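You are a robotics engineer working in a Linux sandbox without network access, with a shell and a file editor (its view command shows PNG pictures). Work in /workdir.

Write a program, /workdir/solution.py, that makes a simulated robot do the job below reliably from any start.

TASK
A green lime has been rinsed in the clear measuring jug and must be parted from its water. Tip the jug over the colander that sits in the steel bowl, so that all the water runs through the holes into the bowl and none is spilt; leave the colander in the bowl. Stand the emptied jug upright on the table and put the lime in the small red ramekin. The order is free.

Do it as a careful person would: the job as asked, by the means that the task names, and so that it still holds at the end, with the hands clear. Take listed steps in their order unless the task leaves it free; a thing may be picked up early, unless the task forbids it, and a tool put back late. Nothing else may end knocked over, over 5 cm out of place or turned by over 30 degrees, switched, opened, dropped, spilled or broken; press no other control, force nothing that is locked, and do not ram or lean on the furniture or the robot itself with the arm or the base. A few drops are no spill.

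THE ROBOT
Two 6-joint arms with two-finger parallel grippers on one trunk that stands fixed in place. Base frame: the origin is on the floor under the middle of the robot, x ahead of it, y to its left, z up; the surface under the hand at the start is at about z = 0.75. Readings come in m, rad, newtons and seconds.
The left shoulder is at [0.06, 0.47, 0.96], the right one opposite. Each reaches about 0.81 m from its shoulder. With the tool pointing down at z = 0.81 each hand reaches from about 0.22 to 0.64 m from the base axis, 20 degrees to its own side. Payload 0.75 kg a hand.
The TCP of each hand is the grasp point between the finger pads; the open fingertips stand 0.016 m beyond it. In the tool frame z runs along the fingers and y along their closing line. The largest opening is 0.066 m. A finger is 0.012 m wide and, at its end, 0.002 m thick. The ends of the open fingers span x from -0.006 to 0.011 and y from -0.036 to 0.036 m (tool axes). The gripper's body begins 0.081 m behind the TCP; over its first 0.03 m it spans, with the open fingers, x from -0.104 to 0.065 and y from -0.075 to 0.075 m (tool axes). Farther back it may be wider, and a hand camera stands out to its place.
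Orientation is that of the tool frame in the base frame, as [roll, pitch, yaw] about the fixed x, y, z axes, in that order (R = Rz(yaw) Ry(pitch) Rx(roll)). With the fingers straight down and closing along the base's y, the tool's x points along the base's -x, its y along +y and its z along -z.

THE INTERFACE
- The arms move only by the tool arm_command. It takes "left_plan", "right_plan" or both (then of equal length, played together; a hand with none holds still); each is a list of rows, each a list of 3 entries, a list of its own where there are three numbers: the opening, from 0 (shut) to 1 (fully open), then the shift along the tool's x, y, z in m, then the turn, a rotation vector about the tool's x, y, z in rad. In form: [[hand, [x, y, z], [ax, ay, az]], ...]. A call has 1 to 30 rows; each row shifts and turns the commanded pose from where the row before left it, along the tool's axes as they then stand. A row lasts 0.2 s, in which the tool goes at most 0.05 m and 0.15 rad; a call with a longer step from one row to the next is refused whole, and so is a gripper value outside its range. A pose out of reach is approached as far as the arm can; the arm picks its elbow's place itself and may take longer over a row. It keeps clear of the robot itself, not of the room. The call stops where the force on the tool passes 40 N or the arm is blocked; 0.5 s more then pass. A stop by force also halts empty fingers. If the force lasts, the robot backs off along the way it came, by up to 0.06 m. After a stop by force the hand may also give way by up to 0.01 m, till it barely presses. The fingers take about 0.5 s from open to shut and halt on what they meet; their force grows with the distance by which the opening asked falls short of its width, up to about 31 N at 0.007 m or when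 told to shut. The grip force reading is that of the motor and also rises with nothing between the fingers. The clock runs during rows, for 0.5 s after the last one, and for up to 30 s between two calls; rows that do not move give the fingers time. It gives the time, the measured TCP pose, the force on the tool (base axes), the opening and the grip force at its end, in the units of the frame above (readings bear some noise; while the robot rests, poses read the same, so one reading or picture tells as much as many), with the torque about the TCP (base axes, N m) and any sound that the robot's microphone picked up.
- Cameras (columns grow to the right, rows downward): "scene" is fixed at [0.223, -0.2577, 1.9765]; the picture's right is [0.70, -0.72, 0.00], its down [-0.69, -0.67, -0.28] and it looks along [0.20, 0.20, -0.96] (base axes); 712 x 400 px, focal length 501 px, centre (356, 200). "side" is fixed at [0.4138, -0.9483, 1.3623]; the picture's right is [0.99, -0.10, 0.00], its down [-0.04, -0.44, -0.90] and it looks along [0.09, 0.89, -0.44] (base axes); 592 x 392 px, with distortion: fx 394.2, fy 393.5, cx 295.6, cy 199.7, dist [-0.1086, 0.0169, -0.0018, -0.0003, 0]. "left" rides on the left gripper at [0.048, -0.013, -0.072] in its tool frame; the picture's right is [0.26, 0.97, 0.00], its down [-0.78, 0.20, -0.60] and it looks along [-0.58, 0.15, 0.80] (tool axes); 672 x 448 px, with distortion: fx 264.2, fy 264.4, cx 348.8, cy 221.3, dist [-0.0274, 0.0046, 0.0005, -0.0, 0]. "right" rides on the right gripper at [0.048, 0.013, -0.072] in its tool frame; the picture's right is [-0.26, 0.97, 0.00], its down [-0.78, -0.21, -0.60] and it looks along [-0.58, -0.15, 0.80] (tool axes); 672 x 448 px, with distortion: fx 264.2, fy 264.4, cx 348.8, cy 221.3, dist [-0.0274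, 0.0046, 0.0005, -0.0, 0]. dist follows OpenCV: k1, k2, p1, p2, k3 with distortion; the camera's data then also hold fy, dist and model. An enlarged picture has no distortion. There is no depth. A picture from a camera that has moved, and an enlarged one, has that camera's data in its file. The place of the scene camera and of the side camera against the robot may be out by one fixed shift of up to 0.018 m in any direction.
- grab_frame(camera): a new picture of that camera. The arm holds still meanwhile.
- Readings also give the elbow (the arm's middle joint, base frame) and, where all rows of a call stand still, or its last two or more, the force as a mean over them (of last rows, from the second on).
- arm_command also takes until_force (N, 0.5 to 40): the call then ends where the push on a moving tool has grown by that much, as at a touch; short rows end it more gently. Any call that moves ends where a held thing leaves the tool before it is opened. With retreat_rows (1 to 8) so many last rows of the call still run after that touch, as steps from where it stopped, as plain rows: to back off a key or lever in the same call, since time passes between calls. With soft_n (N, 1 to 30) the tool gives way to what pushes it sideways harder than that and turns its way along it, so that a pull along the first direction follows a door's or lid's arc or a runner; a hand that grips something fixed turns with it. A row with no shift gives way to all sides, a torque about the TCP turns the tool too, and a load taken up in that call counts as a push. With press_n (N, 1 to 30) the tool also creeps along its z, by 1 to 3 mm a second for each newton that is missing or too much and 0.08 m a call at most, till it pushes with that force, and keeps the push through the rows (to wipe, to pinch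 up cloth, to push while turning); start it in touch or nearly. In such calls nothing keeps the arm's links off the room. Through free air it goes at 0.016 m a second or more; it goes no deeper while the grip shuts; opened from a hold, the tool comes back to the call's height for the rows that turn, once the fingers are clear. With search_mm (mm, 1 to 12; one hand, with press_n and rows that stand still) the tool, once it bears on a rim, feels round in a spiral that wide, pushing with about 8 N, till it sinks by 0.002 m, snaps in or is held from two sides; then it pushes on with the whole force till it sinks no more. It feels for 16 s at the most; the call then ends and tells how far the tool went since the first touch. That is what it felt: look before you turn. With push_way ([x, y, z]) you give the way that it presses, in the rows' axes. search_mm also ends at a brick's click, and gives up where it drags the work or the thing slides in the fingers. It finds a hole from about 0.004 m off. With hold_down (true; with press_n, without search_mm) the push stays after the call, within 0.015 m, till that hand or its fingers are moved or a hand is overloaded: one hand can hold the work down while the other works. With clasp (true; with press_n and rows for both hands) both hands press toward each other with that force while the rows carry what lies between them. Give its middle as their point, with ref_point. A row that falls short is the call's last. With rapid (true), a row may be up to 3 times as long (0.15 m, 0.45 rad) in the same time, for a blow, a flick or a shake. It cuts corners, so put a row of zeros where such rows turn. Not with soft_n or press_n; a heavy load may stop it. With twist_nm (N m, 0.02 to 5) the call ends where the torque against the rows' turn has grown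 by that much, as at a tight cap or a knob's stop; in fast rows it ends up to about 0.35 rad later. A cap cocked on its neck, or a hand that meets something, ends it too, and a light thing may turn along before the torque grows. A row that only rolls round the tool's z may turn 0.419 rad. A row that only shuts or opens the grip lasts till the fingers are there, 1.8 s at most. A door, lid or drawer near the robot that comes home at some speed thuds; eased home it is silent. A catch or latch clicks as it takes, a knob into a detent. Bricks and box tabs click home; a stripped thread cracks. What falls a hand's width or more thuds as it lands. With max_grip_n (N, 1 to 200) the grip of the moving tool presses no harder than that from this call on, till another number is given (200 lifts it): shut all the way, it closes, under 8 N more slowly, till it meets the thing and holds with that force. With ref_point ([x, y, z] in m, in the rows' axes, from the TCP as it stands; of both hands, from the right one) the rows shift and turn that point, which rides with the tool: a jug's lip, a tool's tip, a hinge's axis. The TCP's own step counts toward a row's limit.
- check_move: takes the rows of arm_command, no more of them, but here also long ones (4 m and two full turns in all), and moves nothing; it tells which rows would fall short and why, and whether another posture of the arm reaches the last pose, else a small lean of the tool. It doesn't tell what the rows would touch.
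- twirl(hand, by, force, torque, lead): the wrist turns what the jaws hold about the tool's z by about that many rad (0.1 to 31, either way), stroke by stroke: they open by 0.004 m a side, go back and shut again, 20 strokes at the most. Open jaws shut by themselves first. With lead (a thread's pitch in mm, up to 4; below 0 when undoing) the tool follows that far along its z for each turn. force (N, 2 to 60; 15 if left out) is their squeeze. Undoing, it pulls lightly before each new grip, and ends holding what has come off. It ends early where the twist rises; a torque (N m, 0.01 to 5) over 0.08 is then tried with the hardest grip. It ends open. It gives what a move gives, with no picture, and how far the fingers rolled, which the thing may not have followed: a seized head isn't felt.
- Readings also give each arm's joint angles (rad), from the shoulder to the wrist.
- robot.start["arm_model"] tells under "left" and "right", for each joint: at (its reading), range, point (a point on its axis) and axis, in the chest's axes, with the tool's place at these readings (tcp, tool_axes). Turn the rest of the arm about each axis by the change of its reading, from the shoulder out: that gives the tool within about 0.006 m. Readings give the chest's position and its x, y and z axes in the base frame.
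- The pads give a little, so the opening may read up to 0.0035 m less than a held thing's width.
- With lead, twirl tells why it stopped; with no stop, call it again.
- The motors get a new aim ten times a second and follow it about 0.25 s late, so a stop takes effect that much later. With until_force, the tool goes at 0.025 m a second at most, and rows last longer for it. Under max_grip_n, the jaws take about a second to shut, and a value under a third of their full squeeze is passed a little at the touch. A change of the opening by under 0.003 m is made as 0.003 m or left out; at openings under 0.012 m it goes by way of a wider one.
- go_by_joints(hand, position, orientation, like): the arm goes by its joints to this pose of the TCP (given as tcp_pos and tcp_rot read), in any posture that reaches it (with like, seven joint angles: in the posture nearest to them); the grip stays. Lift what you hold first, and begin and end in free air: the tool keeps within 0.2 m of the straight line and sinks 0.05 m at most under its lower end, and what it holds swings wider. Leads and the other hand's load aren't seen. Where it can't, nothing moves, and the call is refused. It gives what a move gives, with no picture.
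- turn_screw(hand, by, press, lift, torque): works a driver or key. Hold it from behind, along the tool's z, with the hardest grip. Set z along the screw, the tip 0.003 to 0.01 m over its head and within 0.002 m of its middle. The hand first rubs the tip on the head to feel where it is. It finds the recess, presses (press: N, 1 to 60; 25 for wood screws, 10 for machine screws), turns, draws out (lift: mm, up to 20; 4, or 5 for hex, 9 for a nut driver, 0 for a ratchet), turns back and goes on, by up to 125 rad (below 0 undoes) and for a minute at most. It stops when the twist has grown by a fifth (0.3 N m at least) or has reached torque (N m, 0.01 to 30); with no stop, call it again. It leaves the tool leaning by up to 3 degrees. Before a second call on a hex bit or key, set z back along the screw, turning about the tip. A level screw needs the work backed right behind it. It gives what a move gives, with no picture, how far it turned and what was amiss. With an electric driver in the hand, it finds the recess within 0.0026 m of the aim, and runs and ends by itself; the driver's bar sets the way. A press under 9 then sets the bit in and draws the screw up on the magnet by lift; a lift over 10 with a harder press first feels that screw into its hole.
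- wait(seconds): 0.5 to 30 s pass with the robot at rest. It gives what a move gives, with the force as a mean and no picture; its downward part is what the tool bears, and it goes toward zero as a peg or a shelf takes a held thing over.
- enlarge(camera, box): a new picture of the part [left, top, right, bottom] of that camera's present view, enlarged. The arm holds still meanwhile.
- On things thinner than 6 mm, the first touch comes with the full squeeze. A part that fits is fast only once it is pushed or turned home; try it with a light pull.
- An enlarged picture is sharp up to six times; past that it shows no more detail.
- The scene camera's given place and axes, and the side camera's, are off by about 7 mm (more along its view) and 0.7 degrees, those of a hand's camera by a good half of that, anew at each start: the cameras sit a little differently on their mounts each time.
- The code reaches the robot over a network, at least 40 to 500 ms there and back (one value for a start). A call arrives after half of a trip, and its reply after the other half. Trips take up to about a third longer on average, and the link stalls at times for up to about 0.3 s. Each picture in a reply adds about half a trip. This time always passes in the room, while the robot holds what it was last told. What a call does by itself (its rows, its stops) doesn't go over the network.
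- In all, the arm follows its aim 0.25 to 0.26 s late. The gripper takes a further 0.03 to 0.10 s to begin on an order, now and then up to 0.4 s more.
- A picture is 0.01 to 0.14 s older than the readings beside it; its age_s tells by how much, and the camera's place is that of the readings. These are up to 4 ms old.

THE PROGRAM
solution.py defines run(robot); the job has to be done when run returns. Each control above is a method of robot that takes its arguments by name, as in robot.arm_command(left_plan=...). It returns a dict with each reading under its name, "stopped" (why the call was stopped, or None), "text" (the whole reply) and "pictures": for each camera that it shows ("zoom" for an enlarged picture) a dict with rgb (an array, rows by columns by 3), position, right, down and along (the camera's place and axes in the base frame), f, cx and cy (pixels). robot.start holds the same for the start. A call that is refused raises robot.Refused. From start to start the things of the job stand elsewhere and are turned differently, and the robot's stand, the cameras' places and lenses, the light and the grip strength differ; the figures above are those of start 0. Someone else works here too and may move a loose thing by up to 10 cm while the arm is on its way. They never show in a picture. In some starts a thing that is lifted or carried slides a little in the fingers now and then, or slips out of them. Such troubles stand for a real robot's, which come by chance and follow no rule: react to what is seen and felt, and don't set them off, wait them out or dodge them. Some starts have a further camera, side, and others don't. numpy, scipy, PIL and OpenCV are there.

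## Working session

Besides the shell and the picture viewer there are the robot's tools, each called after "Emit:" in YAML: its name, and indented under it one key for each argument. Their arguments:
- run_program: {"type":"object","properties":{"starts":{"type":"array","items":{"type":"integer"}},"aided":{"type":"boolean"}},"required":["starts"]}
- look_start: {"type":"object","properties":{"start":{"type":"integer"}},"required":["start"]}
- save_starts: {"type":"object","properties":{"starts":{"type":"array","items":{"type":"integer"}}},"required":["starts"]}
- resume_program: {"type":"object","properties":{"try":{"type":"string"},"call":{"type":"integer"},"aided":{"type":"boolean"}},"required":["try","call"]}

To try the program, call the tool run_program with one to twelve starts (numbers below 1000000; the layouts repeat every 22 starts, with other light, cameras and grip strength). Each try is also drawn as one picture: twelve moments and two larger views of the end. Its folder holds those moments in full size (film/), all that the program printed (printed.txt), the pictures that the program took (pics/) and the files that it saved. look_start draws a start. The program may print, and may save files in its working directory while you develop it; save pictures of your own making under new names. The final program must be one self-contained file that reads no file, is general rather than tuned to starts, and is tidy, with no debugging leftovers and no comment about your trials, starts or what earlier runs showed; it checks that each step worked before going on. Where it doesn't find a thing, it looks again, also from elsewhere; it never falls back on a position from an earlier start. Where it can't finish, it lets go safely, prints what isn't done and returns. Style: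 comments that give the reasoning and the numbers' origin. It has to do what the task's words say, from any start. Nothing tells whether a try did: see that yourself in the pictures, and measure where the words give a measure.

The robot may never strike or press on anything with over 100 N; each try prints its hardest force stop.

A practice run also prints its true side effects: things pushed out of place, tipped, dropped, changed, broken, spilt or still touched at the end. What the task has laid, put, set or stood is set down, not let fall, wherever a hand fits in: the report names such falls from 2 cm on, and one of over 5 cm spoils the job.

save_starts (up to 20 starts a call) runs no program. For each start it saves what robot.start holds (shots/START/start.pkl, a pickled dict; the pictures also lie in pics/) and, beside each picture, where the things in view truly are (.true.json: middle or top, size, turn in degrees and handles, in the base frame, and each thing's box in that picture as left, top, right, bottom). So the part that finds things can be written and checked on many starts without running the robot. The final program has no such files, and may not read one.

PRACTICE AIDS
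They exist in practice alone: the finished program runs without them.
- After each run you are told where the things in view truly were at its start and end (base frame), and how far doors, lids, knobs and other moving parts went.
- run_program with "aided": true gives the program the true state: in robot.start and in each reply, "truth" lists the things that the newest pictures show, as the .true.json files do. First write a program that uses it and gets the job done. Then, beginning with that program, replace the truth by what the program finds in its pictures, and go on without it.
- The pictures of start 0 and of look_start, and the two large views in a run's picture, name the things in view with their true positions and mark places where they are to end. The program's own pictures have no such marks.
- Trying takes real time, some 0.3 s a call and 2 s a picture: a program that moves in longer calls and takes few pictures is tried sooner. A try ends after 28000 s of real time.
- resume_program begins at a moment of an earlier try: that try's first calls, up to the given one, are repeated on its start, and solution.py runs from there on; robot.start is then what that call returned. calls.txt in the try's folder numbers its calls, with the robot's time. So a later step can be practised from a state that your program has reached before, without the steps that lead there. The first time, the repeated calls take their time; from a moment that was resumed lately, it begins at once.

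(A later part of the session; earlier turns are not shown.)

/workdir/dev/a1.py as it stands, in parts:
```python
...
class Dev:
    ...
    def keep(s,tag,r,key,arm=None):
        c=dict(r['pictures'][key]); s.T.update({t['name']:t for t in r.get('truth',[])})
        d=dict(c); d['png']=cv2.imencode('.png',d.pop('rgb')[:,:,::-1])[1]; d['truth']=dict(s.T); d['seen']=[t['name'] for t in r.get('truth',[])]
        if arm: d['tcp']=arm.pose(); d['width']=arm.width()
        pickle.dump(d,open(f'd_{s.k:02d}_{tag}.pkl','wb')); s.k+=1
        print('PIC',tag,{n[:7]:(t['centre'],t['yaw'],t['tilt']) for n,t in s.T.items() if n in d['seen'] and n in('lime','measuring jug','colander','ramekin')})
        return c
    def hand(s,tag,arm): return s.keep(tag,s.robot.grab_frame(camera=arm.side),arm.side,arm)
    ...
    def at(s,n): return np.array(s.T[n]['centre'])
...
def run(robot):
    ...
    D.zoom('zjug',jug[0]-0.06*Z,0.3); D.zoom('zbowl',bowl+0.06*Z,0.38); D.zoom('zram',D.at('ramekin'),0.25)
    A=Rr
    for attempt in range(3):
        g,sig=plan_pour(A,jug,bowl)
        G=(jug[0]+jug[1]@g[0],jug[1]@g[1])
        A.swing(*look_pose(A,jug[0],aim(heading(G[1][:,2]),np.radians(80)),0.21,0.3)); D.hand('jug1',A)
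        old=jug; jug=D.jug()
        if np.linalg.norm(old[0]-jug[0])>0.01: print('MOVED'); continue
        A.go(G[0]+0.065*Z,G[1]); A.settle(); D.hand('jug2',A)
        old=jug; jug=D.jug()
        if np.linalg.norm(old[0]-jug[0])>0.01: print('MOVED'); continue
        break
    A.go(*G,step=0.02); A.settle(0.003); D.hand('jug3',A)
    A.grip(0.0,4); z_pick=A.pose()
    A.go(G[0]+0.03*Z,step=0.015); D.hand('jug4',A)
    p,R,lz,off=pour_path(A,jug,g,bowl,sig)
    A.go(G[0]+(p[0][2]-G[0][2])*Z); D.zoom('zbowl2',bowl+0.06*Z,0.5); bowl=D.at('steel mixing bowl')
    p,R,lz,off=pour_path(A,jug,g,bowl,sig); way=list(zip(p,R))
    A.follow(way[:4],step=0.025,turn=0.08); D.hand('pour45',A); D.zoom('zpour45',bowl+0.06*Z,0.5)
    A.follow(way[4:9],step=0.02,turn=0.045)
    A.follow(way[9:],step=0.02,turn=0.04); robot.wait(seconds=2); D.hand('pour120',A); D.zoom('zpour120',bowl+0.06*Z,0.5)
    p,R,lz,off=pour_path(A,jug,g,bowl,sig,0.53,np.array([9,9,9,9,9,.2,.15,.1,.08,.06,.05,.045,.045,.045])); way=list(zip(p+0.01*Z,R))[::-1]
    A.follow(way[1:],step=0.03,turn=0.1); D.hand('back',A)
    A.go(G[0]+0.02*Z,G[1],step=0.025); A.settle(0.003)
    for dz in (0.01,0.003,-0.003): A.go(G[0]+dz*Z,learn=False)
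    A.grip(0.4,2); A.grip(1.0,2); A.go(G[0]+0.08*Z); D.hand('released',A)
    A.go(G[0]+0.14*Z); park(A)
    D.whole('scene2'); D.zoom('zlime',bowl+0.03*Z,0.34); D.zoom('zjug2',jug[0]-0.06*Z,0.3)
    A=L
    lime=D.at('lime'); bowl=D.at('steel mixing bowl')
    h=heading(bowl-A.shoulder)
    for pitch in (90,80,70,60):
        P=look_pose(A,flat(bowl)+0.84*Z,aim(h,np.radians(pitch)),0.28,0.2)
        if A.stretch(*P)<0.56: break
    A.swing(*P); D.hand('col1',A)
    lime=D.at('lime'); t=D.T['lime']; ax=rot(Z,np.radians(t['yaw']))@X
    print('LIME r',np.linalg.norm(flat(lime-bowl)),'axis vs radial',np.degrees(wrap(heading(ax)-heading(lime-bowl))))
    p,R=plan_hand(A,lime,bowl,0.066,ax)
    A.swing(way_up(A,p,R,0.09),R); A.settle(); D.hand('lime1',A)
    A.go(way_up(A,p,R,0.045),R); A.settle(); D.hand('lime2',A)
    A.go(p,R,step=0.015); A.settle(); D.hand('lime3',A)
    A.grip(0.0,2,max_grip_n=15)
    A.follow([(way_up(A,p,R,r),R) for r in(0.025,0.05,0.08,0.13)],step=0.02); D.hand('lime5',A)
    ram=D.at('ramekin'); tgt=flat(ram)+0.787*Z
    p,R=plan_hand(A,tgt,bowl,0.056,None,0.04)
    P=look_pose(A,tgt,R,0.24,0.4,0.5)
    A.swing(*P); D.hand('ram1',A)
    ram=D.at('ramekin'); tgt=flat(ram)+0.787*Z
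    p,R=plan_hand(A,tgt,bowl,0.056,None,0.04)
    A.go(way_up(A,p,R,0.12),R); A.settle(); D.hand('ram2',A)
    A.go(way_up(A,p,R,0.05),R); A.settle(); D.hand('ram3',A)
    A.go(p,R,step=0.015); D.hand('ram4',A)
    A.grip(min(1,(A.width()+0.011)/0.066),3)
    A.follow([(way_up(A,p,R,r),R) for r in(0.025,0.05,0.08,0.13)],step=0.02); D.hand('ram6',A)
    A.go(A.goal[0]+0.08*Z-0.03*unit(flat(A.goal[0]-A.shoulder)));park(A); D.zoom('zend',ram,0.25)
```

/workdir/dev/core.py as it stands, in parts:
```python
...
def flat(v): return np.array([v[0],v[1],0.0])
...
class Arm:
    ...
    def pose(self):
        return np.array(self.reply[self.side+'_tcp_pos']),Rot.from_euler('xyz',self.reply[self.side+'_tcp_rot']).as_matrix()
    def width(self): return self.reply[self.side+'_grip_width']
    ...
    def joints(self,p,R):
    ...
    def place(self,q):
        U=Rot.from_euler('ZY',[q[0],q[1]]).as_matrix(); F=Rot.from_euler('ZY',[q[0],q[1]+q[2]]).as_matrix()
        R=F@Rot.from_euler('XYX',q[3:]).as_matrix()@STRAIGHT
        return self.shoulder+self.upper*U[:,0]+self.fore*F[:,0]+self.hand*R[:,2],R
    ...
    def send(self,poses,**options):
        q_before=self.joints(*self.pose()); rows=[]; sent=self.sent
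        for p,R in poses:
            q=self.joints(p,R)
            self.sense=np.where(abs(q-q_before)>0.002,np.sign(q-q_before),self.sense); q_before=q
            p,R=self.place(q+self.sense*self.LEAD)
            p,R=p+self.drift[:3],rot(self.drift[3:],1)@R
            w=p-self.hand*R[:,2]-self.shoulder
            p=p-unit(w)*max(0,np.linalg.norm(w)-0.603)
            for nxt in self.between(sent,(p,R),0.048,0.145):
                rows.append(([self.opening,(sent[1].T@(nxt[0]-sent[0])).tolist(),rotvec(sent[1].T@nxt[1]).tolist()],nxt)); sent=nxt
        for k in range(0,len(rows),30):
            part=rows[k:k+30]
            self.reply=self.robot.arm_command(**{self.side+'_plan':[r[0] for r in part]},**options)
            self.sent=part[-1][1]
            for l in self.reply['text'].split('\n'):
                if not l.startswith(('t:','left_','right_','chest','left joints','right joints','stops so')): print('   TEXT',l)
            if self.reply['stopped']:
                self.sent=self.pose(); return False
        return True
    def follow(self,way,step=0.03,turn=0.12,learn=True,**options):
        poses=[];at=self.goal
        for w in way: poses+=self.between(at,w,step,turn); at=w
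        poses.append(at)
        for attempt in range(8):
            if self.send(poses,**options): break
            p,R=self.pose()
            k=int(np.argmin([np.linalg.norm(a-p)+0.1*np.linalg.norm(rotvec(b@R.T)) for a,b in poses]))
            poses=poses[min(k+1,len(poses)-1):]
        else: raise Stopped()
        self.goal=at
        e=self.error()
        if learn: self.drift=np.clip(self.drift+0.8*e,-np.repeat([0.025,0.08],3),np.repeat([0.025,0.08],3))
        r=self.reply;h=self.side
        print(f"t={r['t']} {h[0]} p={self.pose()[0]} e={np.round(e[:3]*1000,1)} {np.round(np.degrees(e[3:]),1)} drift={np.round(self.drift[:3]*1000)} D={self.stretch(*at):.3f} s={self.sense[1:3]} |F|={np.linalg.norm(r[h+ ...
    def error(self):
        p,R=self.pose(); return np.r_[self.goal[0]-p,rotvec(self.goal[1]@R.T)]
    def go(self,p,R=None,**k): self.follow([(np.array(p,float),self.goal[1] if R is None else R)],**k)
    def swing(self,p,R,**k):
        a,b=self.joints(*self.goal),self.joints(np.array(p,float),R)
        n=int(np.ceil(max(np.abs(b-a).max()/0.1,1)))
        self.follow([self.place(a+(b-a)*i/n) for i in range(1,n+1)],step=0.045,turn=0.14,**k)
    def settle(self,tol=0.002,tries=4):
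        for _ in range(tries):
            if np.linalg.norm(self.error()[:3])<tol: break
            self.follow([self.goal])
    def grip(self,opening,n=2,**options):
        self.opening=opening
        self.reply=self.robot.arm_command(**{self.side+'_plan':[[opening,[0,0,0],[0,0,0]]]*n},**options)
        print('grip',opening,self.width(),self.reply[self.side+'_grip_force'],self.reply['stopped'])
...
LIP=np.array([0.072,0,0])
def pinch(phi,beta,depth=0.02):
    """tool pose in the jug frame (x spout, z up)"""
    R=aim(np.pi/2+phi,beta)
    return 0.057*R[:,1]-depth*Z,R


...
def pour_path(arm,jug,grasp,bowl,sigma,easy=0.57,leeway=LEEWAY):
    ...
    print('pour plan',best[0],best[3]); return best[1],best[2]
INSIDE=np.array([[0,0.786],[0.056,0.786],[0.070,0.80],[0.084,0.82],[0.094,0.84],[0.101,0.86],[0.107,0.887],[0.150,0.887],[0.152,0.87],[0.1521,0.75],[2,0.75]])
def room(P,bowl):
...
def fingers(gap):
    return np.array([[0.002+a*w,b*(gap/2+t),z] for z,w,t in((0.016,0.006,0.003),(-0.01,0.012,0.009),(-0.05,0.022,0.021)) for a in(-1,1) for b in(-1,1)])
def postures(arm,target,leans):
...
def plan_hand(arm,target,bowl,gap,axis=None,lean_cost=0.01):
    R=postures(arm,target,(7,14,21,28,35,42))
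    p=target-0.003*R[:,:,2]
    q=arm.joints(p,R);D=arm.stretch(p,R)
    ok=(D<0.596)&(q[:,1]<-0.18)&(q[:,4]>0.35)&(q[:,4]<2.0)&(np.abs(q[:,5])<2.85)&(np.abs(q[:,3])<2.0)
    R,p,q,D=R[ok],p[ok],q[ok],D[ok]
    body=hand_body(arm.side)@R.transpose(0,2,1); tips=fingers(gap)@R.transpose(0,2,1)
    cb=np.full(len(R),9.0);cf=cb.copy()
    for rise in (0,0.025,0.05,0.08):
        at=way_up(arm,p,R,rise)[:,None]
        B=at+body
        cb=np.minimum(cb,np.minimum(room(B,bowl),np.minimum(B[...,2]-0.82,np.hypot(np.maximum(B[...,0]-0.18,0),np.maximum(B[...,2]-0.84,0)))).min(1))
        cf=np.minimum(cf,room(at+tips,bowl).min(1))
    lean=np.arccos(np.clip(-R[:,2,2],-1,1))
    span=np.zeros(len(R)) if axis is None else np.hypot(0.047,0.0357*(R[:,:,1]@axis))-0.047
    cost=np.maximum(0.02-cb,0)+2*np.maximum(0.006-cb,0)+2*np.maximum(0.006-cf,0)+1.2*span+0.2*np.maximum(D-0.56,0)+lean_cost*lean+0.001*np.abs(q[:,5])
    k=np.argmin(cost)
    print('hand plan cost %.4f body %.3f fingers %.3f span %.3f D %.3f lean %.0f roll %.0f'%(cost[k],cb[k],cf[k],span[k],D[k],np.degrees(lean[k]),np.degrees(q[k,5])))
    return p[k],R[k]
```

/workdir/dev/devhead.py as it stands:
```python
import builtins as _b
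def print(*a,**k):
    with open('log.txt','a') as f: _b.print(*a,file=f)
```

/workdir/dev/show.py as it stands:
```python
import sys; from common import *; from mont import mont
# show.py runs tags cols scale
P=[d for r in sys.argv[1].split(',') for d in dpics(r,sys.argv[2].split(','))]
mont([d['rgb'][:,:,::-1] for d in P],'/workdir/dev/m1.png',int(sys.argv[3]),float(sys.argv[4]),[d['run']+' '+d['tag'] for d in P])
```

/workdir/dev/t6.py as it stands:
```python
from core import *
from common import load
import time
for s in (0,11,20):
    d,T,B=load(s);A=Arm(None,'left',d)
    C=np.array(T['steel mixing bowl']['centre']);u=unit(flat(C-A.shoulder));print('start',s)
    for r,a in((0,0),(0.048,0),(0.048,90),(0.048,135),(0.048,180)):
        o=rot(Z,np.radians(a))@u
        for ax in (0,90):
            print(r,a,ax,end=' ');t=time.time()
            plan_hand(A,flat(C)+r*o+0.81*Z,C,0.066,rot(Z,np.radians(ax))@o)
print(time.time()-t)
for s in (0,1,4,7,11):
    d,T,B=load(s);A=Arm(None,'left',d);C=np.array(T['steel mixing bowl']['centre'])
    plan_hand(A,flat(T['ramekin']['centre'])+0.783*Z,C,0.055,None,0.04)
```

View /workdir/dev/m1.png

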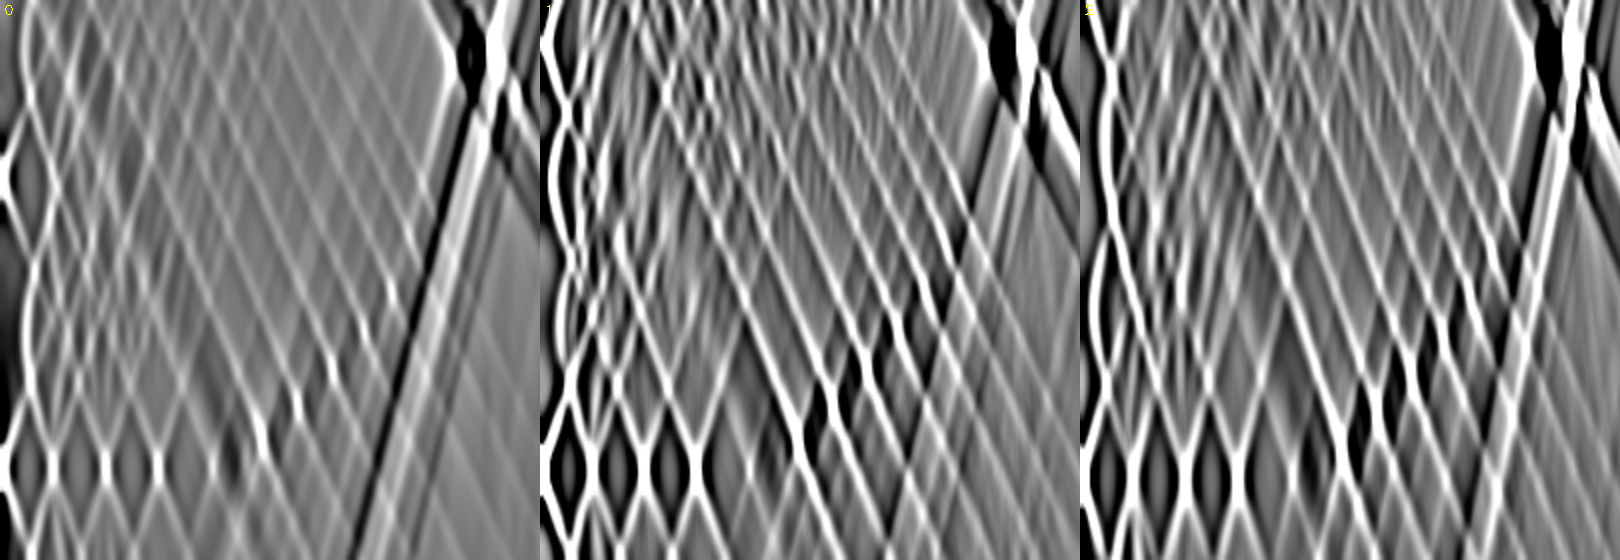

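```bash
cd /workdir/dev; python3 - <<'E'
s=open('core.py').read()
s=s.replace("""            self.sense=np.where(abs(q-q_before)>0.002,np.sign(q-q_before),self.sense); q_before=q
""","""            step=(q-q_before)[1:3]; q_before=q; moves=abs(step)>0.002
            if moves.any(): self.sense[1:3]=np.sign(np.where(moves,step,step[::-1]))
""")
s=s.replace("q_before=self.joints(*self.pose()); rows=[]","q_before=self.joints(*(self.pose() if len(poses)<=2 else self.goal)); rows=[]")
s=s.replace("""            poses=poses[min(k+1,len(poses)-1):]
""","""            poses=poses[min(k+1,len(poses)-1):]; self.goal=p,R
""")
s=s.replace("""        n=int(np.ceil(max(np.abs(b-a).max()/0.1,1)))
        self.follow([self.place(a+(b-a)*i/n) for i in range(1,n+1)],step=0.045,turn=0.14,**k)
""","""        knots=[a,b]
        if a[2]<1.0 and b[2]>a[2]+0.02 and b[1]<a[1]:
            bent=a+(b-a)*min(1,(1.05-a[2])/(b[2]-a[2]))
            high=(a+bent)/2; high[1:3]=bent[1]-0.03,a[2]
            knots=[a,high,bent,b]
        way=[]
        for a,b in zip(knots,knots[1:]):
            n=int(np.ceil(np.abs(b-a).max()/0.1)); way+=[self.place(a+(b-a)*i/n) for i in range(1,n+1)]
        self.follow(way,step=k.pop('step',0.045),turn=0.14,**k)
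""")
s=s.replace("depth=0.02)","depth=0.033)")
s=s.replace("INSIDE=np.array([[0,0.786],[0.056,0.786],[0.070,0.80],[0.084,0.82],[0.094,0.84],[0.101,0.86],[0.107,0.887],","INSIDE=np.array([[0,0.782],[0.056,0.782],[0.082,0.807],[0.096,0.826],[0.105,0.85],[0.109,0.887],")
s=s.replace("((0.016,0.006,0.003),(-0.01,0.012,0.009),(-0.05,0.022,0.021))","((0.016,0.006,0.002),(-0.01,0.012,0.014),(-0.05,0.022,0.03))")
s=s.replace("p=target-0.003*R[:,:,2]","p=target-0.005*R[:,:,2]")
s=s.replace("2*np.maximum(0.006-cf,0)+1.2*span","1.5*np.maximum(0.005-cf,0)+2*span")
open('core.py','w').write(s)
s=open('a1.py').read()
a=s.index("    p,R,lz,off=pour_path(A,jug,g,bowl,sig,0.53"); b=s.index("    A.grip(0.4,2)")
s=s[:a]+"""    A.follow(way[::-1][1:-2],step=0.03,turn=0.1); A.swing(*way[0],step=0.035); D.hand('back',A)
    A.go(G[0]+0.045*Z,G[1],step=0.025); A.go(G[0]+0.035*Z)
    for dz in np.arange(0.028,-0.03,-0.006):
        A.go(G[0]+dz*Z,learn=False)
        if A.error()[2]<-0.005: break
    D.hand('down',A); A.goal=A.pose()[0]-0.002*Z,G[1]
"""+s[b:]
s=s.replace("A.go(G[0]+0.08*Z); D.hand('released',A)","A.go(A.goal[0]+0.08*Z); D.hand('released',A)").replace("A.go(G[0]+0.14*Z)","A.go(G[0]+0.16*Z)")
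s=s.replace("A.go(G[0]+0.065*Z,G[1]); A.settle()","A.go(G[0]+0.075*Z,G[1]); A.settle(0.003)")
s=s.replace("A.grip(0.0,4); z_pick=A.pose()","A.grip(0.0,4); D.hand('jug3b',A)")
s=s.replace("A.go(G[0]+(p[0][2]-G[0][2])*Z);","A.go(G[0]+(p[0][2]-G[0][2])*Z); D.hand('jug5',A);")
s=s.replace("tgt=flat(ram)+0.787*Z","gap=A.width()+0.008; tgt=flat(ram)+max(0.788,0.807-((0.075-gap)/2-0.002)/0.45)*Z")
s=s.replace("A.grip(min(1,(A.width()+0.011)/0.066),3)","A.grip(min(1,gap/0.066),3)")
s=s.replace("        if arm: d['tcp']=arm.pose(); d['width']=arm.width()\n","""        if arm:
            d['tcp']=arm.pose(); d['width']=arm.width(); n='lime' if arm.side=='left' else 'measuring jug'
            print('INHAND',tag,np.round(1000*(s.at(n)-arm.pose()[0])@arm.pose()[1]),arm.width())
""")
open('a1.py','w').write(s)
E
cat devhead.py core.py a1.py > ../solution.py; python3 t6.py | awk '{print}' | cut -c1-100 | head -40
```

```text
start 0
0 0 0 hand plan cost 0.0000 body 0.023 fingers 0.017 span 0.000 D 0.528 lean 0 roll 0
0 0 90 hand plan cost 0.0016 body 0.023 fingers 0.017 span 0.000 D 0.528 lean 0 roll -90
0.048 0 0 hand plan cost 0.0024 body 0.020 fingers 0.007 span 0.000 D 0.526 lean 14 roll 0
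0.048 0 90 hand plan cost 0.0119 body 0.020 fingers 0.002 span 0.000 D 0.487 lean 28 roll 111
0.048 90 0 hand plan cost 0.0056 body 0.019 fingers 0.006 span 0.000 D 0.532 lean 14 roll -86
0.048 90 90 hand plan cost 0.0108 body 0.022 fingers 0.002 span 0.000 D 0.500 lean 28 roll -28
0.048 135 0 hand plan cost 0.0056 body 0.020 fingers 0.005 span 0.000 D 0.531 lean 14 roll -127
0.048 135 90 hand plan cost 0.0112 body 0.021 fingers 0.002 span 0.000 D 0.538 lean 28 roll -61
0.048 180 0 hand plan cost 0.0057 body 0.018 fingers 0.006 span 0.000 D 0.553 lean 21 roll 0
0.048 180 90 hand plan cost 0.0133 body 0.020 fingers 0.002 span 0.000 D 0.568 lean 28 roll -94
start 11
0 0 0 hand plan cost 0.0236 body 0.005 fingers 0.015 span 0.000 D 0.579 lean 21 roll 0
0 0 90 hand plan cost 0.0414 body 0.007 fingers 0.013 span 0.009 D 0.585 lean 21 roll -36
0.048 0 0 hand plan cost 0.0166 body 0.015 fingers 0.007 span 0.001 D 0.582 lean 35 roll -15
0.048 0 90 hand plan cost 0.0321 body 0.013 fingers 0.002 span 0.004 D 0.592 lean 35 roll -73
0.048 90 0 hand plan cost 0.0468 body 0.006 fingers 0.001 span 0.008 D 0.589 lean 28 roll 15
0.048 90 90 hand plan cost 0.0267 body 0.014 fingers -0.001 span 0.000 D 0.589 lean 28 roll -15
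0.048 135 0 hand plan cost 0.0400 body 0.003 fingers 0.003 span 0.001 D 0.595 lean 7 roll -150
0.048 135 90 hand plan cost 0.0455 body 0.004 fingers -0.004 span 0.000 D 0.595 lean 21 roll -40
0.048 180 0 hand plan cost 0.0400 body 0.007 fingers -0.003 span 0.003 D 0.588 lean 7 roll -147
0.048 180 90 hand plan cost 0.0519 body 0.007 fingers -0.003 span 0.009 D 0.588 lean 7 roll 147
start 20
0 0 0 hand plan cost 0.0266 body 0.005 fingers 0.015 span 0.000 D 0.594 lean 21 roll 0
0 0 90 hand plan cost 0.0507 body 0.005 fingers 0.015 span 0.012 D 0.594 lean 21 roll 0
0.048 0 0 hand plan cost 0.0299 body 0.007 fingers 0.003 span 0.002 D 0.577 lean 42 roll -30
0.048 0 90 hand plan cost 0.0409 body 0.007 fingers 0.001 span 0.004 D 0.590 lean 42 roll -80
0.048 90 0 hand plan cost 0.0515 body 0.008 fingers 0.001 span 0.010 D 0.591 lean 35 roll -20
0.048 90 90 hand plan cost 0.0323 body 0.008 fingers 0.001 span 0.000 D 0.591 lean 35 roll -20
0.048 135 0 hand plan cost 0.0666 body -0.007 fingers 0.007 span 0.001 D 0.590 lean 14 roll -153
0.048 135 90 hand plan cost 0.0669 body -0.001 fingers -0.006 span 0.002 D 0.585 lean 21 roll 155
0.048 180 0 hand plan cost 0.0580 body 0.002 fingers -0.005 span 0.003 D 0.586 lean 14 roll 144
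0.048 180 90 hand plan cost 0.0696 body 0.002 fingers -0.005 span 0.009 D 0.586 lean 14 roll -144
0.07089662551879883
hand plan cost 0.0018 body 0.022 fingers 0.022 span 0.000 D 0.434 lean 0 roll -105
hand plan cost 0.0008 body 0.026 fingers 0.022 span 0.000 D 0.213 lean 0 roll 45
hand plan cost 0.0094 body 0.018 fingers 0.020 span 0.000 D 0.400 lean 7 roll -125
hand plan cost 0.0000 body 0.032 fingers 0.022 span 0.000 D 0.426 lean 0 roll -0
hand plan cost 0.0018 body 0.020 fingers 0.022 span 0.000 D 0.565 lean 0 roll 30
```

Emit:
run_program:
  starts: [12,13,14,15,16,17,18,19,20,21,26,33]
  aided: true

```text
start 12: the program ran to its end; ended at 149 s after 83 calls; force stops 2, the hardest at 40 N; side effects: none; picture: runs/009_start12/film.png
truly, at the start (base frame, m): measuring jug middle [0.38, -0.325, 0.822], turned 90.0 degrees; steel mixing bowl middle [0.42, -0.06, 0.812], turned 90.0 degrees; side table top top [0.52, -0.02, 0.75], turned 90.0 degrees; lime middle [0.38, -0.34, 0.777], turned 90.0 degrees; ramekin middle [0.388, 0.352, 0.773], turned 150.0 degrees; colander middle [0.42, -0.06, 0.824], turned 90.0 degrees
truly, at the end (base frame, m): measuring jug middle [0.385, -0.322, 0.822], turned 89.0 degrees; steel mixing bowl middle [0.42, -0.06, 0.812], turned 90.0 degrees; side table top top [0.52, -0.02, 0.75], turned 90.0 degrees; lime middle [0.379, 0.35, 0.781], turned 47.0 degrees; ramekin middle [0.388, 0.352, 0.773], turned 150.0 degrees

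start 13: the program crashed; ended at 70 s after 51 calls; force stops 0; side effects: none; picture: runs/009_start13/film.png
truly, at the start (base frame, m): measuring jug middle [0.43, -0.225, 0.822], turned 90.0 degrees; steel mixing bowl middle [0.47, 0.04, 0.812], turned 90.0 degrees; side table top top [0.57, -0.02, 0.75], turned 90.0 degrees; lime middle [0.43, -0.24, 0.777], turned 90.0 degrees; ramekin middle [0.332, 0.339, 0.773], turned 23.0 degrees; colander middle [0.47, 0.04, 0.824], turned 90.0 degrees
truly, at the end (base frame, m): measuring jug middle [0.427, -0.217, 0.822], turned 92.0 degrees; steel mixing bowl middle [0.47, 0.04, 0.812], turned 90.0 degrees; side table top top [0.57, -0.02, 0.75], turned 90.0 degrees; lime middle [0.42, -0.254, 0.778], turned -26.0 degrees; ramekin middle [0.332, 0.339, 0.773], turned 23.0 degrees; colander middle [0.47, 0.04, 0.824], turned 90.0 degrees; apple middle [0.65, 0.31, 0.783], turned 90.0 degrees
Traceback (most recent call last):
  File "solution.py", line 277, in run
    p,R=plan_hand(A,lime,bowl,0.066,ax)
        ~~~~~~~~~^^^^^^^^^^^^^^^^^^^^^^
  File "solution.py", line 197, in plan_hand
    k=np.argmin(cost)
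ValueError: attempt to get argmin of an empty sequence

start 14: the program ran to its end; ended at 128 s after 91 calls; force stops 0; side effects: none; picture: runs/009_start14/film.png
truly, at the start (base frame, m): measuring jug middle [0.366, -0.235, 0.822], turned 90.0 degrees; steel mixing bowl middle [0.406, 0.03, 0.812], turned 90.0 degrees; side table top top [0.57, 0.03, 0.75], turned 90.0 degrees; lime middle [0.366, -0.25, 0.777], turned 90.0 degrees; ramekin middle [0.306, 0.412, 0.773], turned 178.0 degrees; colander middle [0.406, 0.03, 0.824], turned 90.0 degrees
truly, at the end (base frame, m): measuring jug middle [0.365, -0.227, 0.822], turned 84.0 degrees; steel mixing bowl middle [0.406, 0.03, 0.812], turned 90.0 degrees; side table top top [0.57, 0.03, 0.75], turned 90.0 degrees; lime middle [0.303, 0.412, 0.779], turned -6.0 degrees; ramekin middle [0.306, 0.412, 0.773], turned 178.0 degrees

start 15: the program ran to its end; ended at 129 s after 77 calls; force stops 0; side effects: none; picture: runs/009_start15/film.png
truly, at the start (base frame, m): measuring jug middle [0.43, -0.161, 0.822], turned 90.0 degrees; steel mixing bowl middle [0.47, 0.104, 0.812], turned 90.0 degrees; side table top top [0.57, -0.02, 0.75], turned 90.0 degrees; lime middle [0.43, -0.176, 0.777], turned 90.0 degrees; ramekin middle [0.31, 0.38, 0.773], turned 53.0 degrees; colander middle [0.47, 0.104, 0.824], turned 90.0 degrees
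truly, at the end (base frame, m): measuring jug middle [0.427, -0.16, 0.822], turned 80.0 degrees; steel mixing bowl middle [0.47, 0.104, 0.812], turned 90.0 degrees; side table top top [0.57, -0.02, 0.75], turned 90.0 degrees; lime middle [0.303, 0.382, 0.781], turned -14.0 degrees; ramekin middle [0.31, 0.38, 0.773], turned 53.0 degrees

start 16: the program ran to its end; ended at 104 s after 78 calls; force stops 0; side effects: none; picture: runs/009_start16/film.png
truly, at the start (base frame, m): measuring jug middle [0.344, -0.185, 0.822], turned 90.0 degrees; steel mixing bowl middle [0.384, 0.08, 0.812], turned 90.0 degrees; side table top top [0.52, 0.08, 0.75], turned 90.0 degrees; lime middle [0.344, -0.2, 0.777], turned 90.0 degrees; ramekin middle [0.407, 0.403, 0.773], turned 79.0 degrees; colander middle [0.384, 0.08, 0.824], turned 90.0 degrees
truly, at the end (base frame, m): measuring jug middle [0.343, -0.192, 0.822], turned 80.0 degrees; steel mixing bowl middle [0.385, 0.082, 0.812], turned 89.0 degrees; side table top top [0.52, 0.08, 0.75], turned 90.0 degrees; lime middle [0.416, 0.404, 0.781], turned -40.0 degrees; ramekin middle [0.407, 0.403, 0.773], turned 79.0 degrees

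start 17: the program ran to its end; ended at 109 s after 82 calls; force stops 0; side effects: none; picture: runs/009_start17/film.png
truly, at the start (base frame, m): measuring jug middle [0.38, -0.164, 0.822], turned 90.0 degrees; steel mixing bowl middle [0.42, 0.101, 0.812], turned 90.0 degrees; side table top top [0.52, 0.03, 0.75], turned 90.0 degrees; lime middle [0.38, -0.179, 0.777], turned 90.0 degrees; ramekin middle [0.412, 0.393, 0.773], turned -14.0 degrees; colander middle [0.42, 0.101, 0.824], turned 90.0 degrees
truly, at the end (base frame, m): measuring jug middle [0.395, -0.163, 0.822], turned 77.0 degrees; steel mixing bowl middle [0.42, 0.101, 0.812], turned 90.0 degrees; side table top top [0.52, 0.03, 0.75], turned 90.0 degrees; lime middle [0.416, 0.393, 0.78], turned -8.0 degrees; ramekin middle [0.412, 0.393, 0.773], turned -14.0 degrees

start 18: the program ran to its end; ended at 123 s after 87 calls; force stops 0; side effects: none; picture: runs/009_start18/film.png
truly, at the start (base frame, m): measuring jug middle [0.38, -0.267, 0.822], turned 90.0 degrees; steel mixing bowl middle [0.42, -0.002, 0.812], turned 90.0 degrees; side table top top [0.52, 0.03, 0.75], turned 90.0 degrees; lime middle [0.38, -0.282, 0.777], turned 90.0 degrees; ramekin middle [0.312, 0.375, 0.773], turned 177.0 degrees; colander middle [0.42, -0.002, 0.824], turned 90.0 degrees
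truly, at the end (base frame, m): measuring jug middle [0.385, -0.271, 0.822], turned 81.0 degrees; steel mixing bowl middle [0.42, -0.002, 0.812], turned 90.0 degrees; side table top top [0.52, 0.03, 0.75], turned 90.0 degrees; lime middle [0.312, 0.378, 0.781], turned -20.0 degrees; ramekin middle [0.312, 0.376, 0.773], turned 176.0 degrees

start 19: the program ran to its end; ended at 115 s after 81 calls; force stops 0; side effects: none; picture: runs/009_start19/film.png
truly, at the start (base frame, m): measuring jug middle [0.478, -0.235, 0.822], turned 90.0 degrees; steel mixing bowl middle [0.518, 0.03, 0.812], turned 90.0 degrees; side table top top [0.52, 0.03, 0.75], turned 90.0 degrees; lime middle [0.478, -0.25, 0.777], turned 90.0 degrees; ramekin middle [0.55, 0.352, 0.773], turned -103.0 degrees; colander middle [0.518, 0.03, 0.824], turned 90.0 degrees
truly, at the end (base frame, m): measuring jug middle [0.475, -0.233, 0.822], turned 80.0 degrees; steel mixing bowl middle [0.518, 0.03, 0.812], turned 90.0 degrees; side table top top [0.52, 0.03, 0.75], turned 90.0 degrees; lime middle [0.539, 0.353, 0.779], turned -6.0 degrees; ramekin middle [0.549, 0.35, 0.773], turned -102.0 degrees

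start 20: the program ran to its end; ended at 127 s after 90 calls; force stops 0; side effects: none; picture: runs/009_start20/film.png
truly, at the start (base frame, m): measuring jug middle [0.43, -0.32, 0.822], turned 90.0 degrees; steel mixing bowl middle [0.47, -0.055, 0.812], turned 90.0 degrees; side table top top [0.57, 0.03, 0.75], turned 90.0 degrees; lime middle [0.43, -0.335, 0.777], turned 90.0 degrees; ramekin middle [0.357, 0.206, 0.773], turned -143.0 degrees; colander middle [0.47, -0.055, 0.824], turned 90.0 degrees
truly, at the end (base frame, m): measuring jug middle [0.436, -0.308, 0.822], turned 93.0 degrees; steel mixing bowl middle [0.47, -0.055, 0.812], turned 90.0 degrees; side table top top [0.57, 0.03, 0.75], turned 90.0 degrees; lime middle [0.345, 0.207, 0.779], turned 171.0 degrees; ramekin middle [0.354, 0.205, 0.773], turned -142.0 degrees

start 21: the program ran to its end; ended at 111 s after 79 calls; force stops 0; side effects: none; picture: runs/009_start21/film.png
truly, at the start (base frame, m): measuring jug middle [0.377, -0.335, 0.822], turned 90.0 degrees; steel mixing bowl middle [0.417, -0.07, 0.812], turned 90.0 degrees; side table top top [0.62, -0.07, 0.75], turned 90.0 degrees; lime middle [0.377, -0.35, 0.777], turned 90.0 degrees; ramekin middle [0.361, 0.332, 0.773], turned -146.0 degrees; colander middle [0.417, -0.07, 0.824], turned 90.0 degrees
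truly, at the end (base frame, m): measuring jug middle [0.376, -0.319, 0.822], turned 90.0 degrees; steel mixing bowl middle [0.417, -0.07, 0.812], turned 90.0 degrees; side table top top [0.62, -0.07, 0.75], turned 90.0 degrees; lime middle [0.35, 0.332, 0.78], turned 144.0 degrees; ramekin middle [0.361, 0.332, 0.773], turned -146.0 degrees

start 26: the program ran to its end; ended at 128 s after 83 calls; force stops 0; side effects: none; picture: runs/009_start26/film.png
truly, at the start (base frame, m): measuring jug middle [0.38, -0.189, 0.822], turned 90.0 degrees; steel mixing bowl middle [0.42, 0.076, 0.812], turned 90.0 degrees; side table top top [0.52, -0.02, 0.75], turned 90.0 degrees; lime middle [0.38, -0.204, 0.777], turned 90.0 degrees; ramekin middle [0.428, 0.294, 0.773], turned 171.0 degrees; colander middle [0.42, 0.076, 0.824], turned 90.0 degrees
truly, at the end (base frame, m): measuring jug middle [0.375, -0.177, 0.822], turned 103.0 degrees; steel mixing bowl middle [0.42, 0.076, 0.812], turned 90.0 degrees; side table top top [0.52, -0.02, 0.75], turned 90.0 degrees; lime middle [0.424, 0.292, 0.781], turned -70.0 degrees; ramekin middle [0.428, 0.294, 0.773], turned 171.0 degrees

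start 33: the program crashed; ended at 86 s after 52 calls; force stops 0; side effects: none; picture: runs/009_start33/film.png
truly, at the start (base frame, m): measuring jug middle [0.541, -0.185, 0.822], turned 90.0 degrees; steel mixing bowl middle [0.581, 0.08, 0.812], turned 90.0 degrees; side table top top [0.52, 0.08, 0.75], turned 90.0 degrees; lime middle [0.541, -0.2, 0.777], turned 90.0 degrees; ramekin middle [0.606, 0.326, 0.773], turned 147.0 degrees
truly, at the end (base frame, m): measuring jug middle [0.54, -0.199, 0.822], turned 73.0 degrees; steel mixing bowl middle [0.581, 0.08, 0.812], turned 90.0 degrees; side table top top [0.52, 0.08, 0.75], turned 90.0 degrees; lime middle [0.545, -0.234, 0.776], turned 29.0 degrees; ramekin middle [0.606, 0.326, 0.773], turned 147.0 degrees; colander middle [0.581, 0.08, 0.824], turned 90.0 degrees; apple middle [0.761, 0.35, 0.783], turned 90.0 degrees
Traceback (most recent call last):
  File "solution.py", line 277, in run
    p,R=plan_hand(A,lime,bowl,0.066,ax)
        ~~~~~~~~~^^^^^^^^^^^^^^^^^^^^^^
  File "solution.py", line 197, in plan_hand
    k=np.argmin(cost)
ValueError: attempt to get argmin of an empty sequence
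```

```bash
cd /workdir/runs; for s in 12 13 14 15 16 17 18 19 20 21 26 33; do echo -n "$s: "; grep -E "INHAND (jug3b|jug4|jug5|pour|back)" 009_start$s/log.txt | sed 's/INHAND //; s/\. */ /g; s/\[ */[/; s/ \]/]/; s/ 0 00/ w/' | tr '\n' '|'; echo; done; grep -c MOVED 009*/log.txt | tr '\n' ' '; cd ../dev;  python3 show.py 009_start13,009_start33,009_start26 jug3b,jug4,pour120,zpour120 4 0.65
```

```text
12: jug3b [12 -50 39] w48|jug4 [6 -46 44] w27|jug5 [5 -45 45] w27|pour45 [4 -49 48] w27|pour120 [-11 -41 49] w24|back [14 -43 66] w24|
13: jug3b [9 -45 36] w46|jug4 [9 -46 36] w46|jug5 [10 -51 35] w46|pour45 [15 -52 40] w43|pour120 [35 -53 38] w4|back [6 -50 37] w3|
14: jug3b [-2 -44 40] w4|jug4 [-1 -43 44] w32|jug5 [0 -43 43] w3|pour45 [4 -44 46] w3|pour120 [7 -47 44] w29|back [1 -43 44] w24|
15: jug3b [13 -46 36] w5|jug4 [14 -46 37] w49|jug5 [14 -48 37] w48|pour45 [16 -49 40] w48|pour120 [24 -48 40] w43|back [13 -48 39] w43|
16: jug3b [4 -50 40] w33|jug4 [4 -49 41] w31|jug5 [4 -52 41] w31|pour45 [9 -51 50] w26|pour120 [23 -49 49] w25|back [12 -53 59] w24|
17: jug3b [17 -59 34] w6|jug4 [18 -54 39] w51|jug5 [18 -50 40] w51|pour45 [6 -50 32] w51|pour120 [-25 -22 35] w36|back [11 -51 47] w24|
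18: jug3b [15 -58 36] w56|jug4 [13 -53 42] w52|jug5 [7 -44 44] w52|pour45 [-5 -42 32] w52|pour120 [-17 -21 37] w48|back [5 -46 43] w48|
19: jug3b [15 -46 36] w55|jug4 [15 -45 38] w53|jug5 [16 -45 39] w5|pour45 [16 -48 40] w5|pour120 [15 -47 37] w48|back [14 -45 39] w46|
20: jug3b [11 -51 36] w54|jug4 [12 -49 38] w5|jug5 [5 -45 44] w29|pour45 [1 -46 37] w29|pour120 [-11 -34 38] w25|back [4 -45 43] w25|
21: jug3b [14 -50 37] w57|jug4 [11 -45 45] w34|jug5 [10 -41 45] w34|pour45 [3 -43 37] w29|pour120 [-15 -30 41] w27|back [8 -42 48] w27|
26: jug3b [13 -47 36] w6|jug4 [14 -46 37] w6|jug5 [14 -44 36] w6|pour45 [4 -42 35] w47|pour120 [-10 -31 41] w3|back [7 -41 43] w27|
33: jug3b [27 -53 27] w87|jug4 [26 -54 27] w84|jug5 [24 -50 28] w84|pour45 [19 -52 27] w84|pour120 [14 -49 28] w84|back [24 -51 29] w84|
009_start12/log.txt:0 009_start13/log.txt:0 009_start14/log.txt:0 009_start15/log.txt:0 009_start16/log.txt:0 009_start17/log.txt:0 009_start18/log.txt:0 009_start19/log.txt:0 009_start20/log.txt:0 009_start21/log.txt:0 009_start26/log.txt:0 009_start33/log.txt:0 
```

View /workdir/dev/m1.png

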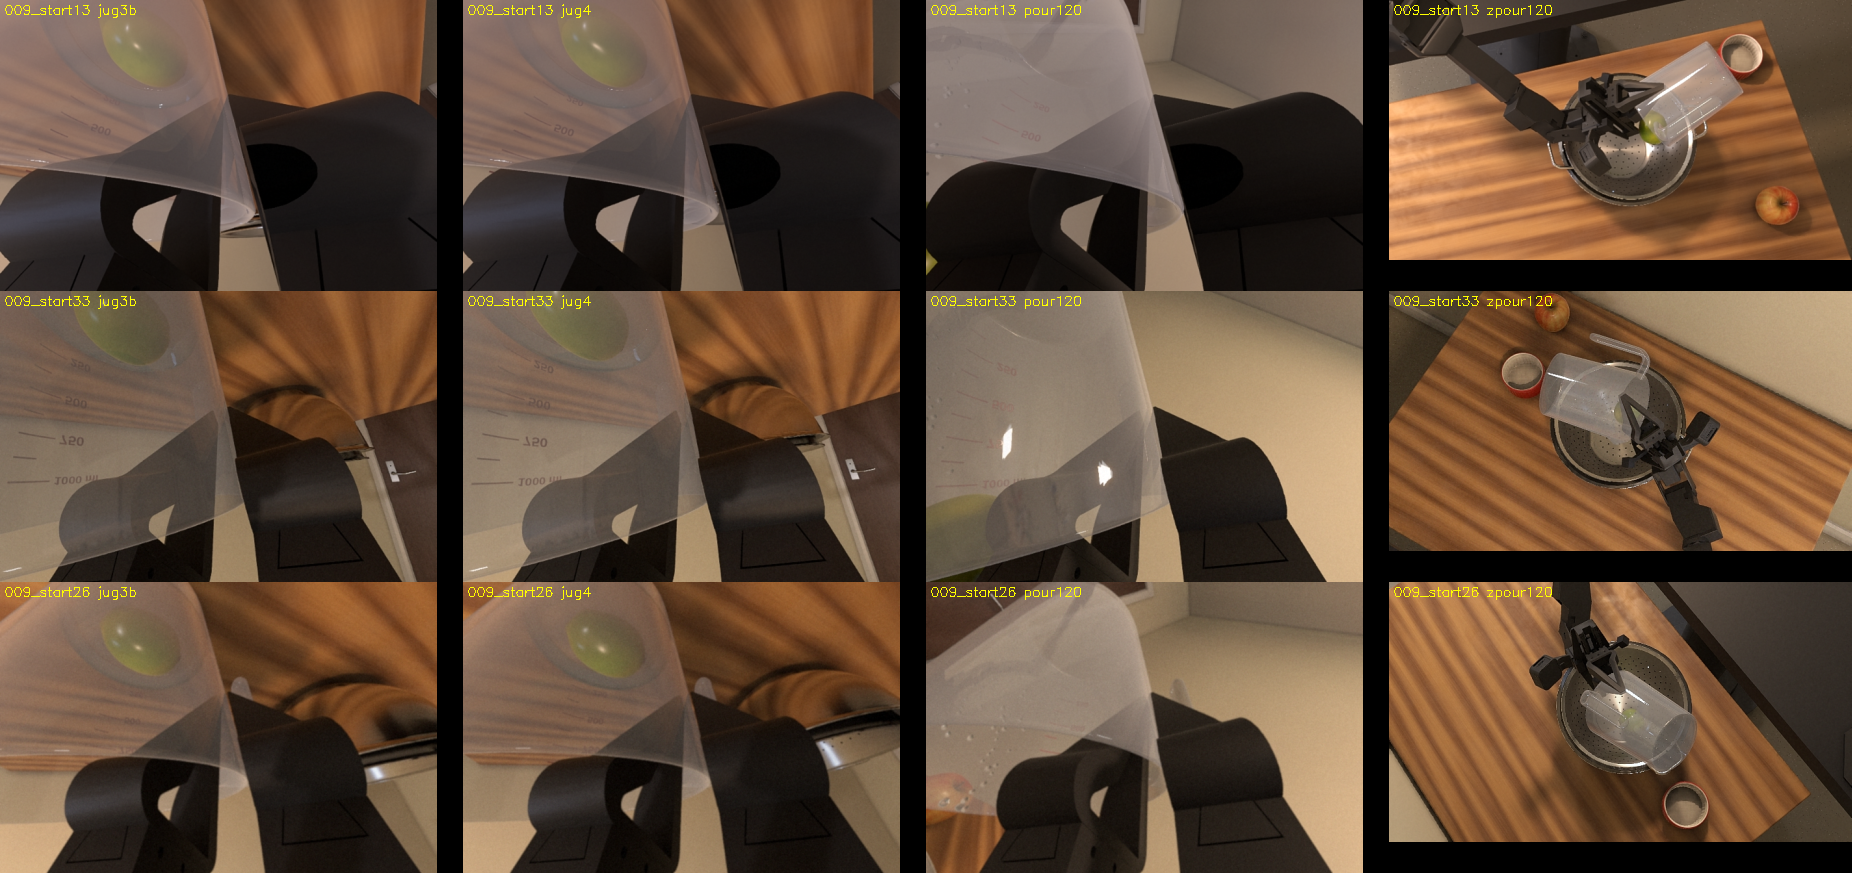

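```bash
cd /workdir/runs; for s in 12 14 15 16 17 18 19 20 21 26; do echo -n "$s: "; grep -E "INHAND (lime3|lime5|ram[1-4])" 009_start$s/log.txt | sed 's/INHAND //; s/\. */ /g; s/\[ */[/; s/ \]/]/; s/ 0 0/ w/' | tr '\n' '|'; grep -E "PIC ram4" 009_start$s/log.txt | sed "s/.*'lime': (\[[^,]*,[^,]*, \([^]]*\)\].*/ z=\1/" | tr '\n' ' '; grep "^grip" 009_start$s/log.txt | tail -1 | awk '{print $2*66,$3}'; done; sed -n '/PIC back/,/PIC released/p' 009_start12/log.txt | grep -v "^PIC" | cut -c1-150; cd ../dev;  python3 show.py 009_start12,009_start16 jug3b,jug5,pour45,pour120,back 5 0.55
```

```text
12: lime3 [1 -1 5] w66|lime5 [0 -3 -2] w465|ram1 [2 -1 -3] w465|ram2 [1 -1 -3] w465|ram3 [2 -2 -4] w465|ram4 [3 -2 -4] w465| z=0.797 54.5 0.0543
14: lime3 [-1 3 9] w659|lime5 [-2 3 9] w438|ram1 [-1 -5 13] w43|ram2 [2 -3 14] w427|ram3 [2 -2 15] w427|ram4 [2 -1 14] w427| z=0.779 51 0.0514
15: lime3 [0 -1 5] w659|lime5 [-0 -2 4] w435|ram1 [0 -0 4] w435|ram2 [0 -0 4] w435|ram3 [-1 -1 5] w435|ram4 [-1 -2 5] w435| z=0.787 51.5 0.0515
16: lime3 [-3 4 9] w659|lime5 [-11 8 6] w421|ram1 [-9 2 5] w421|ram2 [-11 4 5] w412|ram3 [-12 3 6] w412|ram4 [-12 3 5] w412| z=0.789 50.1 0.0502
17: lime3 [1 -1 8] w66|lime5 [-3 4 6] w45|ram1 [-5 2 4] w45|ram2 [-5 2 3] w45|ram3 [-5 3 3] w45|ram4 [-5 2 3] w45| z=0.792 53 0.0528
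18: lime3 [1 1 5] w66|lime5 [-2 4 7] w44|ram1 [-4 -3 6] w44|ram2 [-1 -1 6] w44|ram3 [-1 1 6] w44|ram4 [-1 2 6] w44| z=0.79 52 0.052
19: lime3 [1 -2 6] w66|lime5 [3 -3 6] w449|ram1 [3 0 10] w449|ram2 [4 -1 10] w449|ram3 [3 -1 10] w449|ram4 [3 -1 11] w449| z=0.783 52.9 0.0528
20: lime3 [0 1 6] w655|lime5 [-5 -5 6] w486|ram1 [3 -2 8] w486|ram2 [2 -4 8] w486|ram3 [2 -5 8] w486|ram4 [2 -6 8] w486| z=0.789 56.6 0.0562
21: lime3 [-2 -1 2] w659|lime5 [-0 -5 6] w454|ram1 [4 -4 11] w44|ram2 [5 -6 11] w44|ram3 [5 -5 11] w44|ram4 [4 -4 11] w44| z=0.783 52 0.0519
26: lime3 [-1 0 6] w66|lime5 [-2 -1 5] w435|ram1 [-5 -0 6] w435|ram2 [-5 0 7] w435|ram3 [-4 1 6] w435|ram4 [-4 1 6] w435| z=0.786 51.5 0.0512
t=65.8 r p=[ 0.3322 -0.309   0.9087] e=[ 0.5  0.9 -1.7] [ 0.2 -0.6  0.2] drift=[2. 1. 2.] D=0.275 s=[1. 1.] |F|=6 Fz=5.4 w=0.0024 q=[ 0.41  0.63 -0.88
t=67.2 r p=[ 0.3315 -0.3076  0.8981] e=[ 1.2 -0.5 -1.1] [-0.2  0.  -0.2] drift=[3. 0. 1.] D=0.271 s=[1. 1.] |F|=8 Fz=8.2 w=0.0024 q=[ 0.46  0.57 -0.94
t=68.5 r p=[ 0.3337 -0.3056  0.8935] e=[-1.  -2.5 -3.5] [-0.3  0.7 -0.6] drift=[3. 0. 1.] D=0.268 s=[1. 1.] |F|=11 Fz=11.4 w=0.0024 q=[ 0.48  0.55 -0.
t=69.9 r p=[ 0.3354 -0.305   0.8886] e=[-2.7 -3.1 -4.6] [-0.4  1.  -0.8] drift=[3. 0. 1.] D=0.265 s=[1. 1.] |F|=15 Fz=14.3 w=0.0027 q=[ 0.5   0.52 -1.
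t=71.3 r p=[ 0.337  -0.3037  0.8875] e=[-4.3 -4.4 -9.5] [-0.8  1.6 -0.5] drift=[3. 0. 1.] D=0.263 s=[1. 1.] |F|=26 Fz=25.1 w=0.0027 q=[ 0.52  0.5  -1.
INHAND down [ 21. -49.  64.] 0.0027
grip 0.4 0.0267 0.2 None
grip 1.0 0.0657 0.0 None
t=78.0 r p=[ 0.34   -0.3025  0.9679] e=[-3.  -1.2 -2.4] [-0.2  0.8 -0. ] drift=[ 1. -1. -1.] D=0.311 s=[-1. -1.] |F|=10 Fz=-10.0 w=0.0657 q=[ 0.32  0.
INHAND released [ 55. -47. 136.] 0.0657
```

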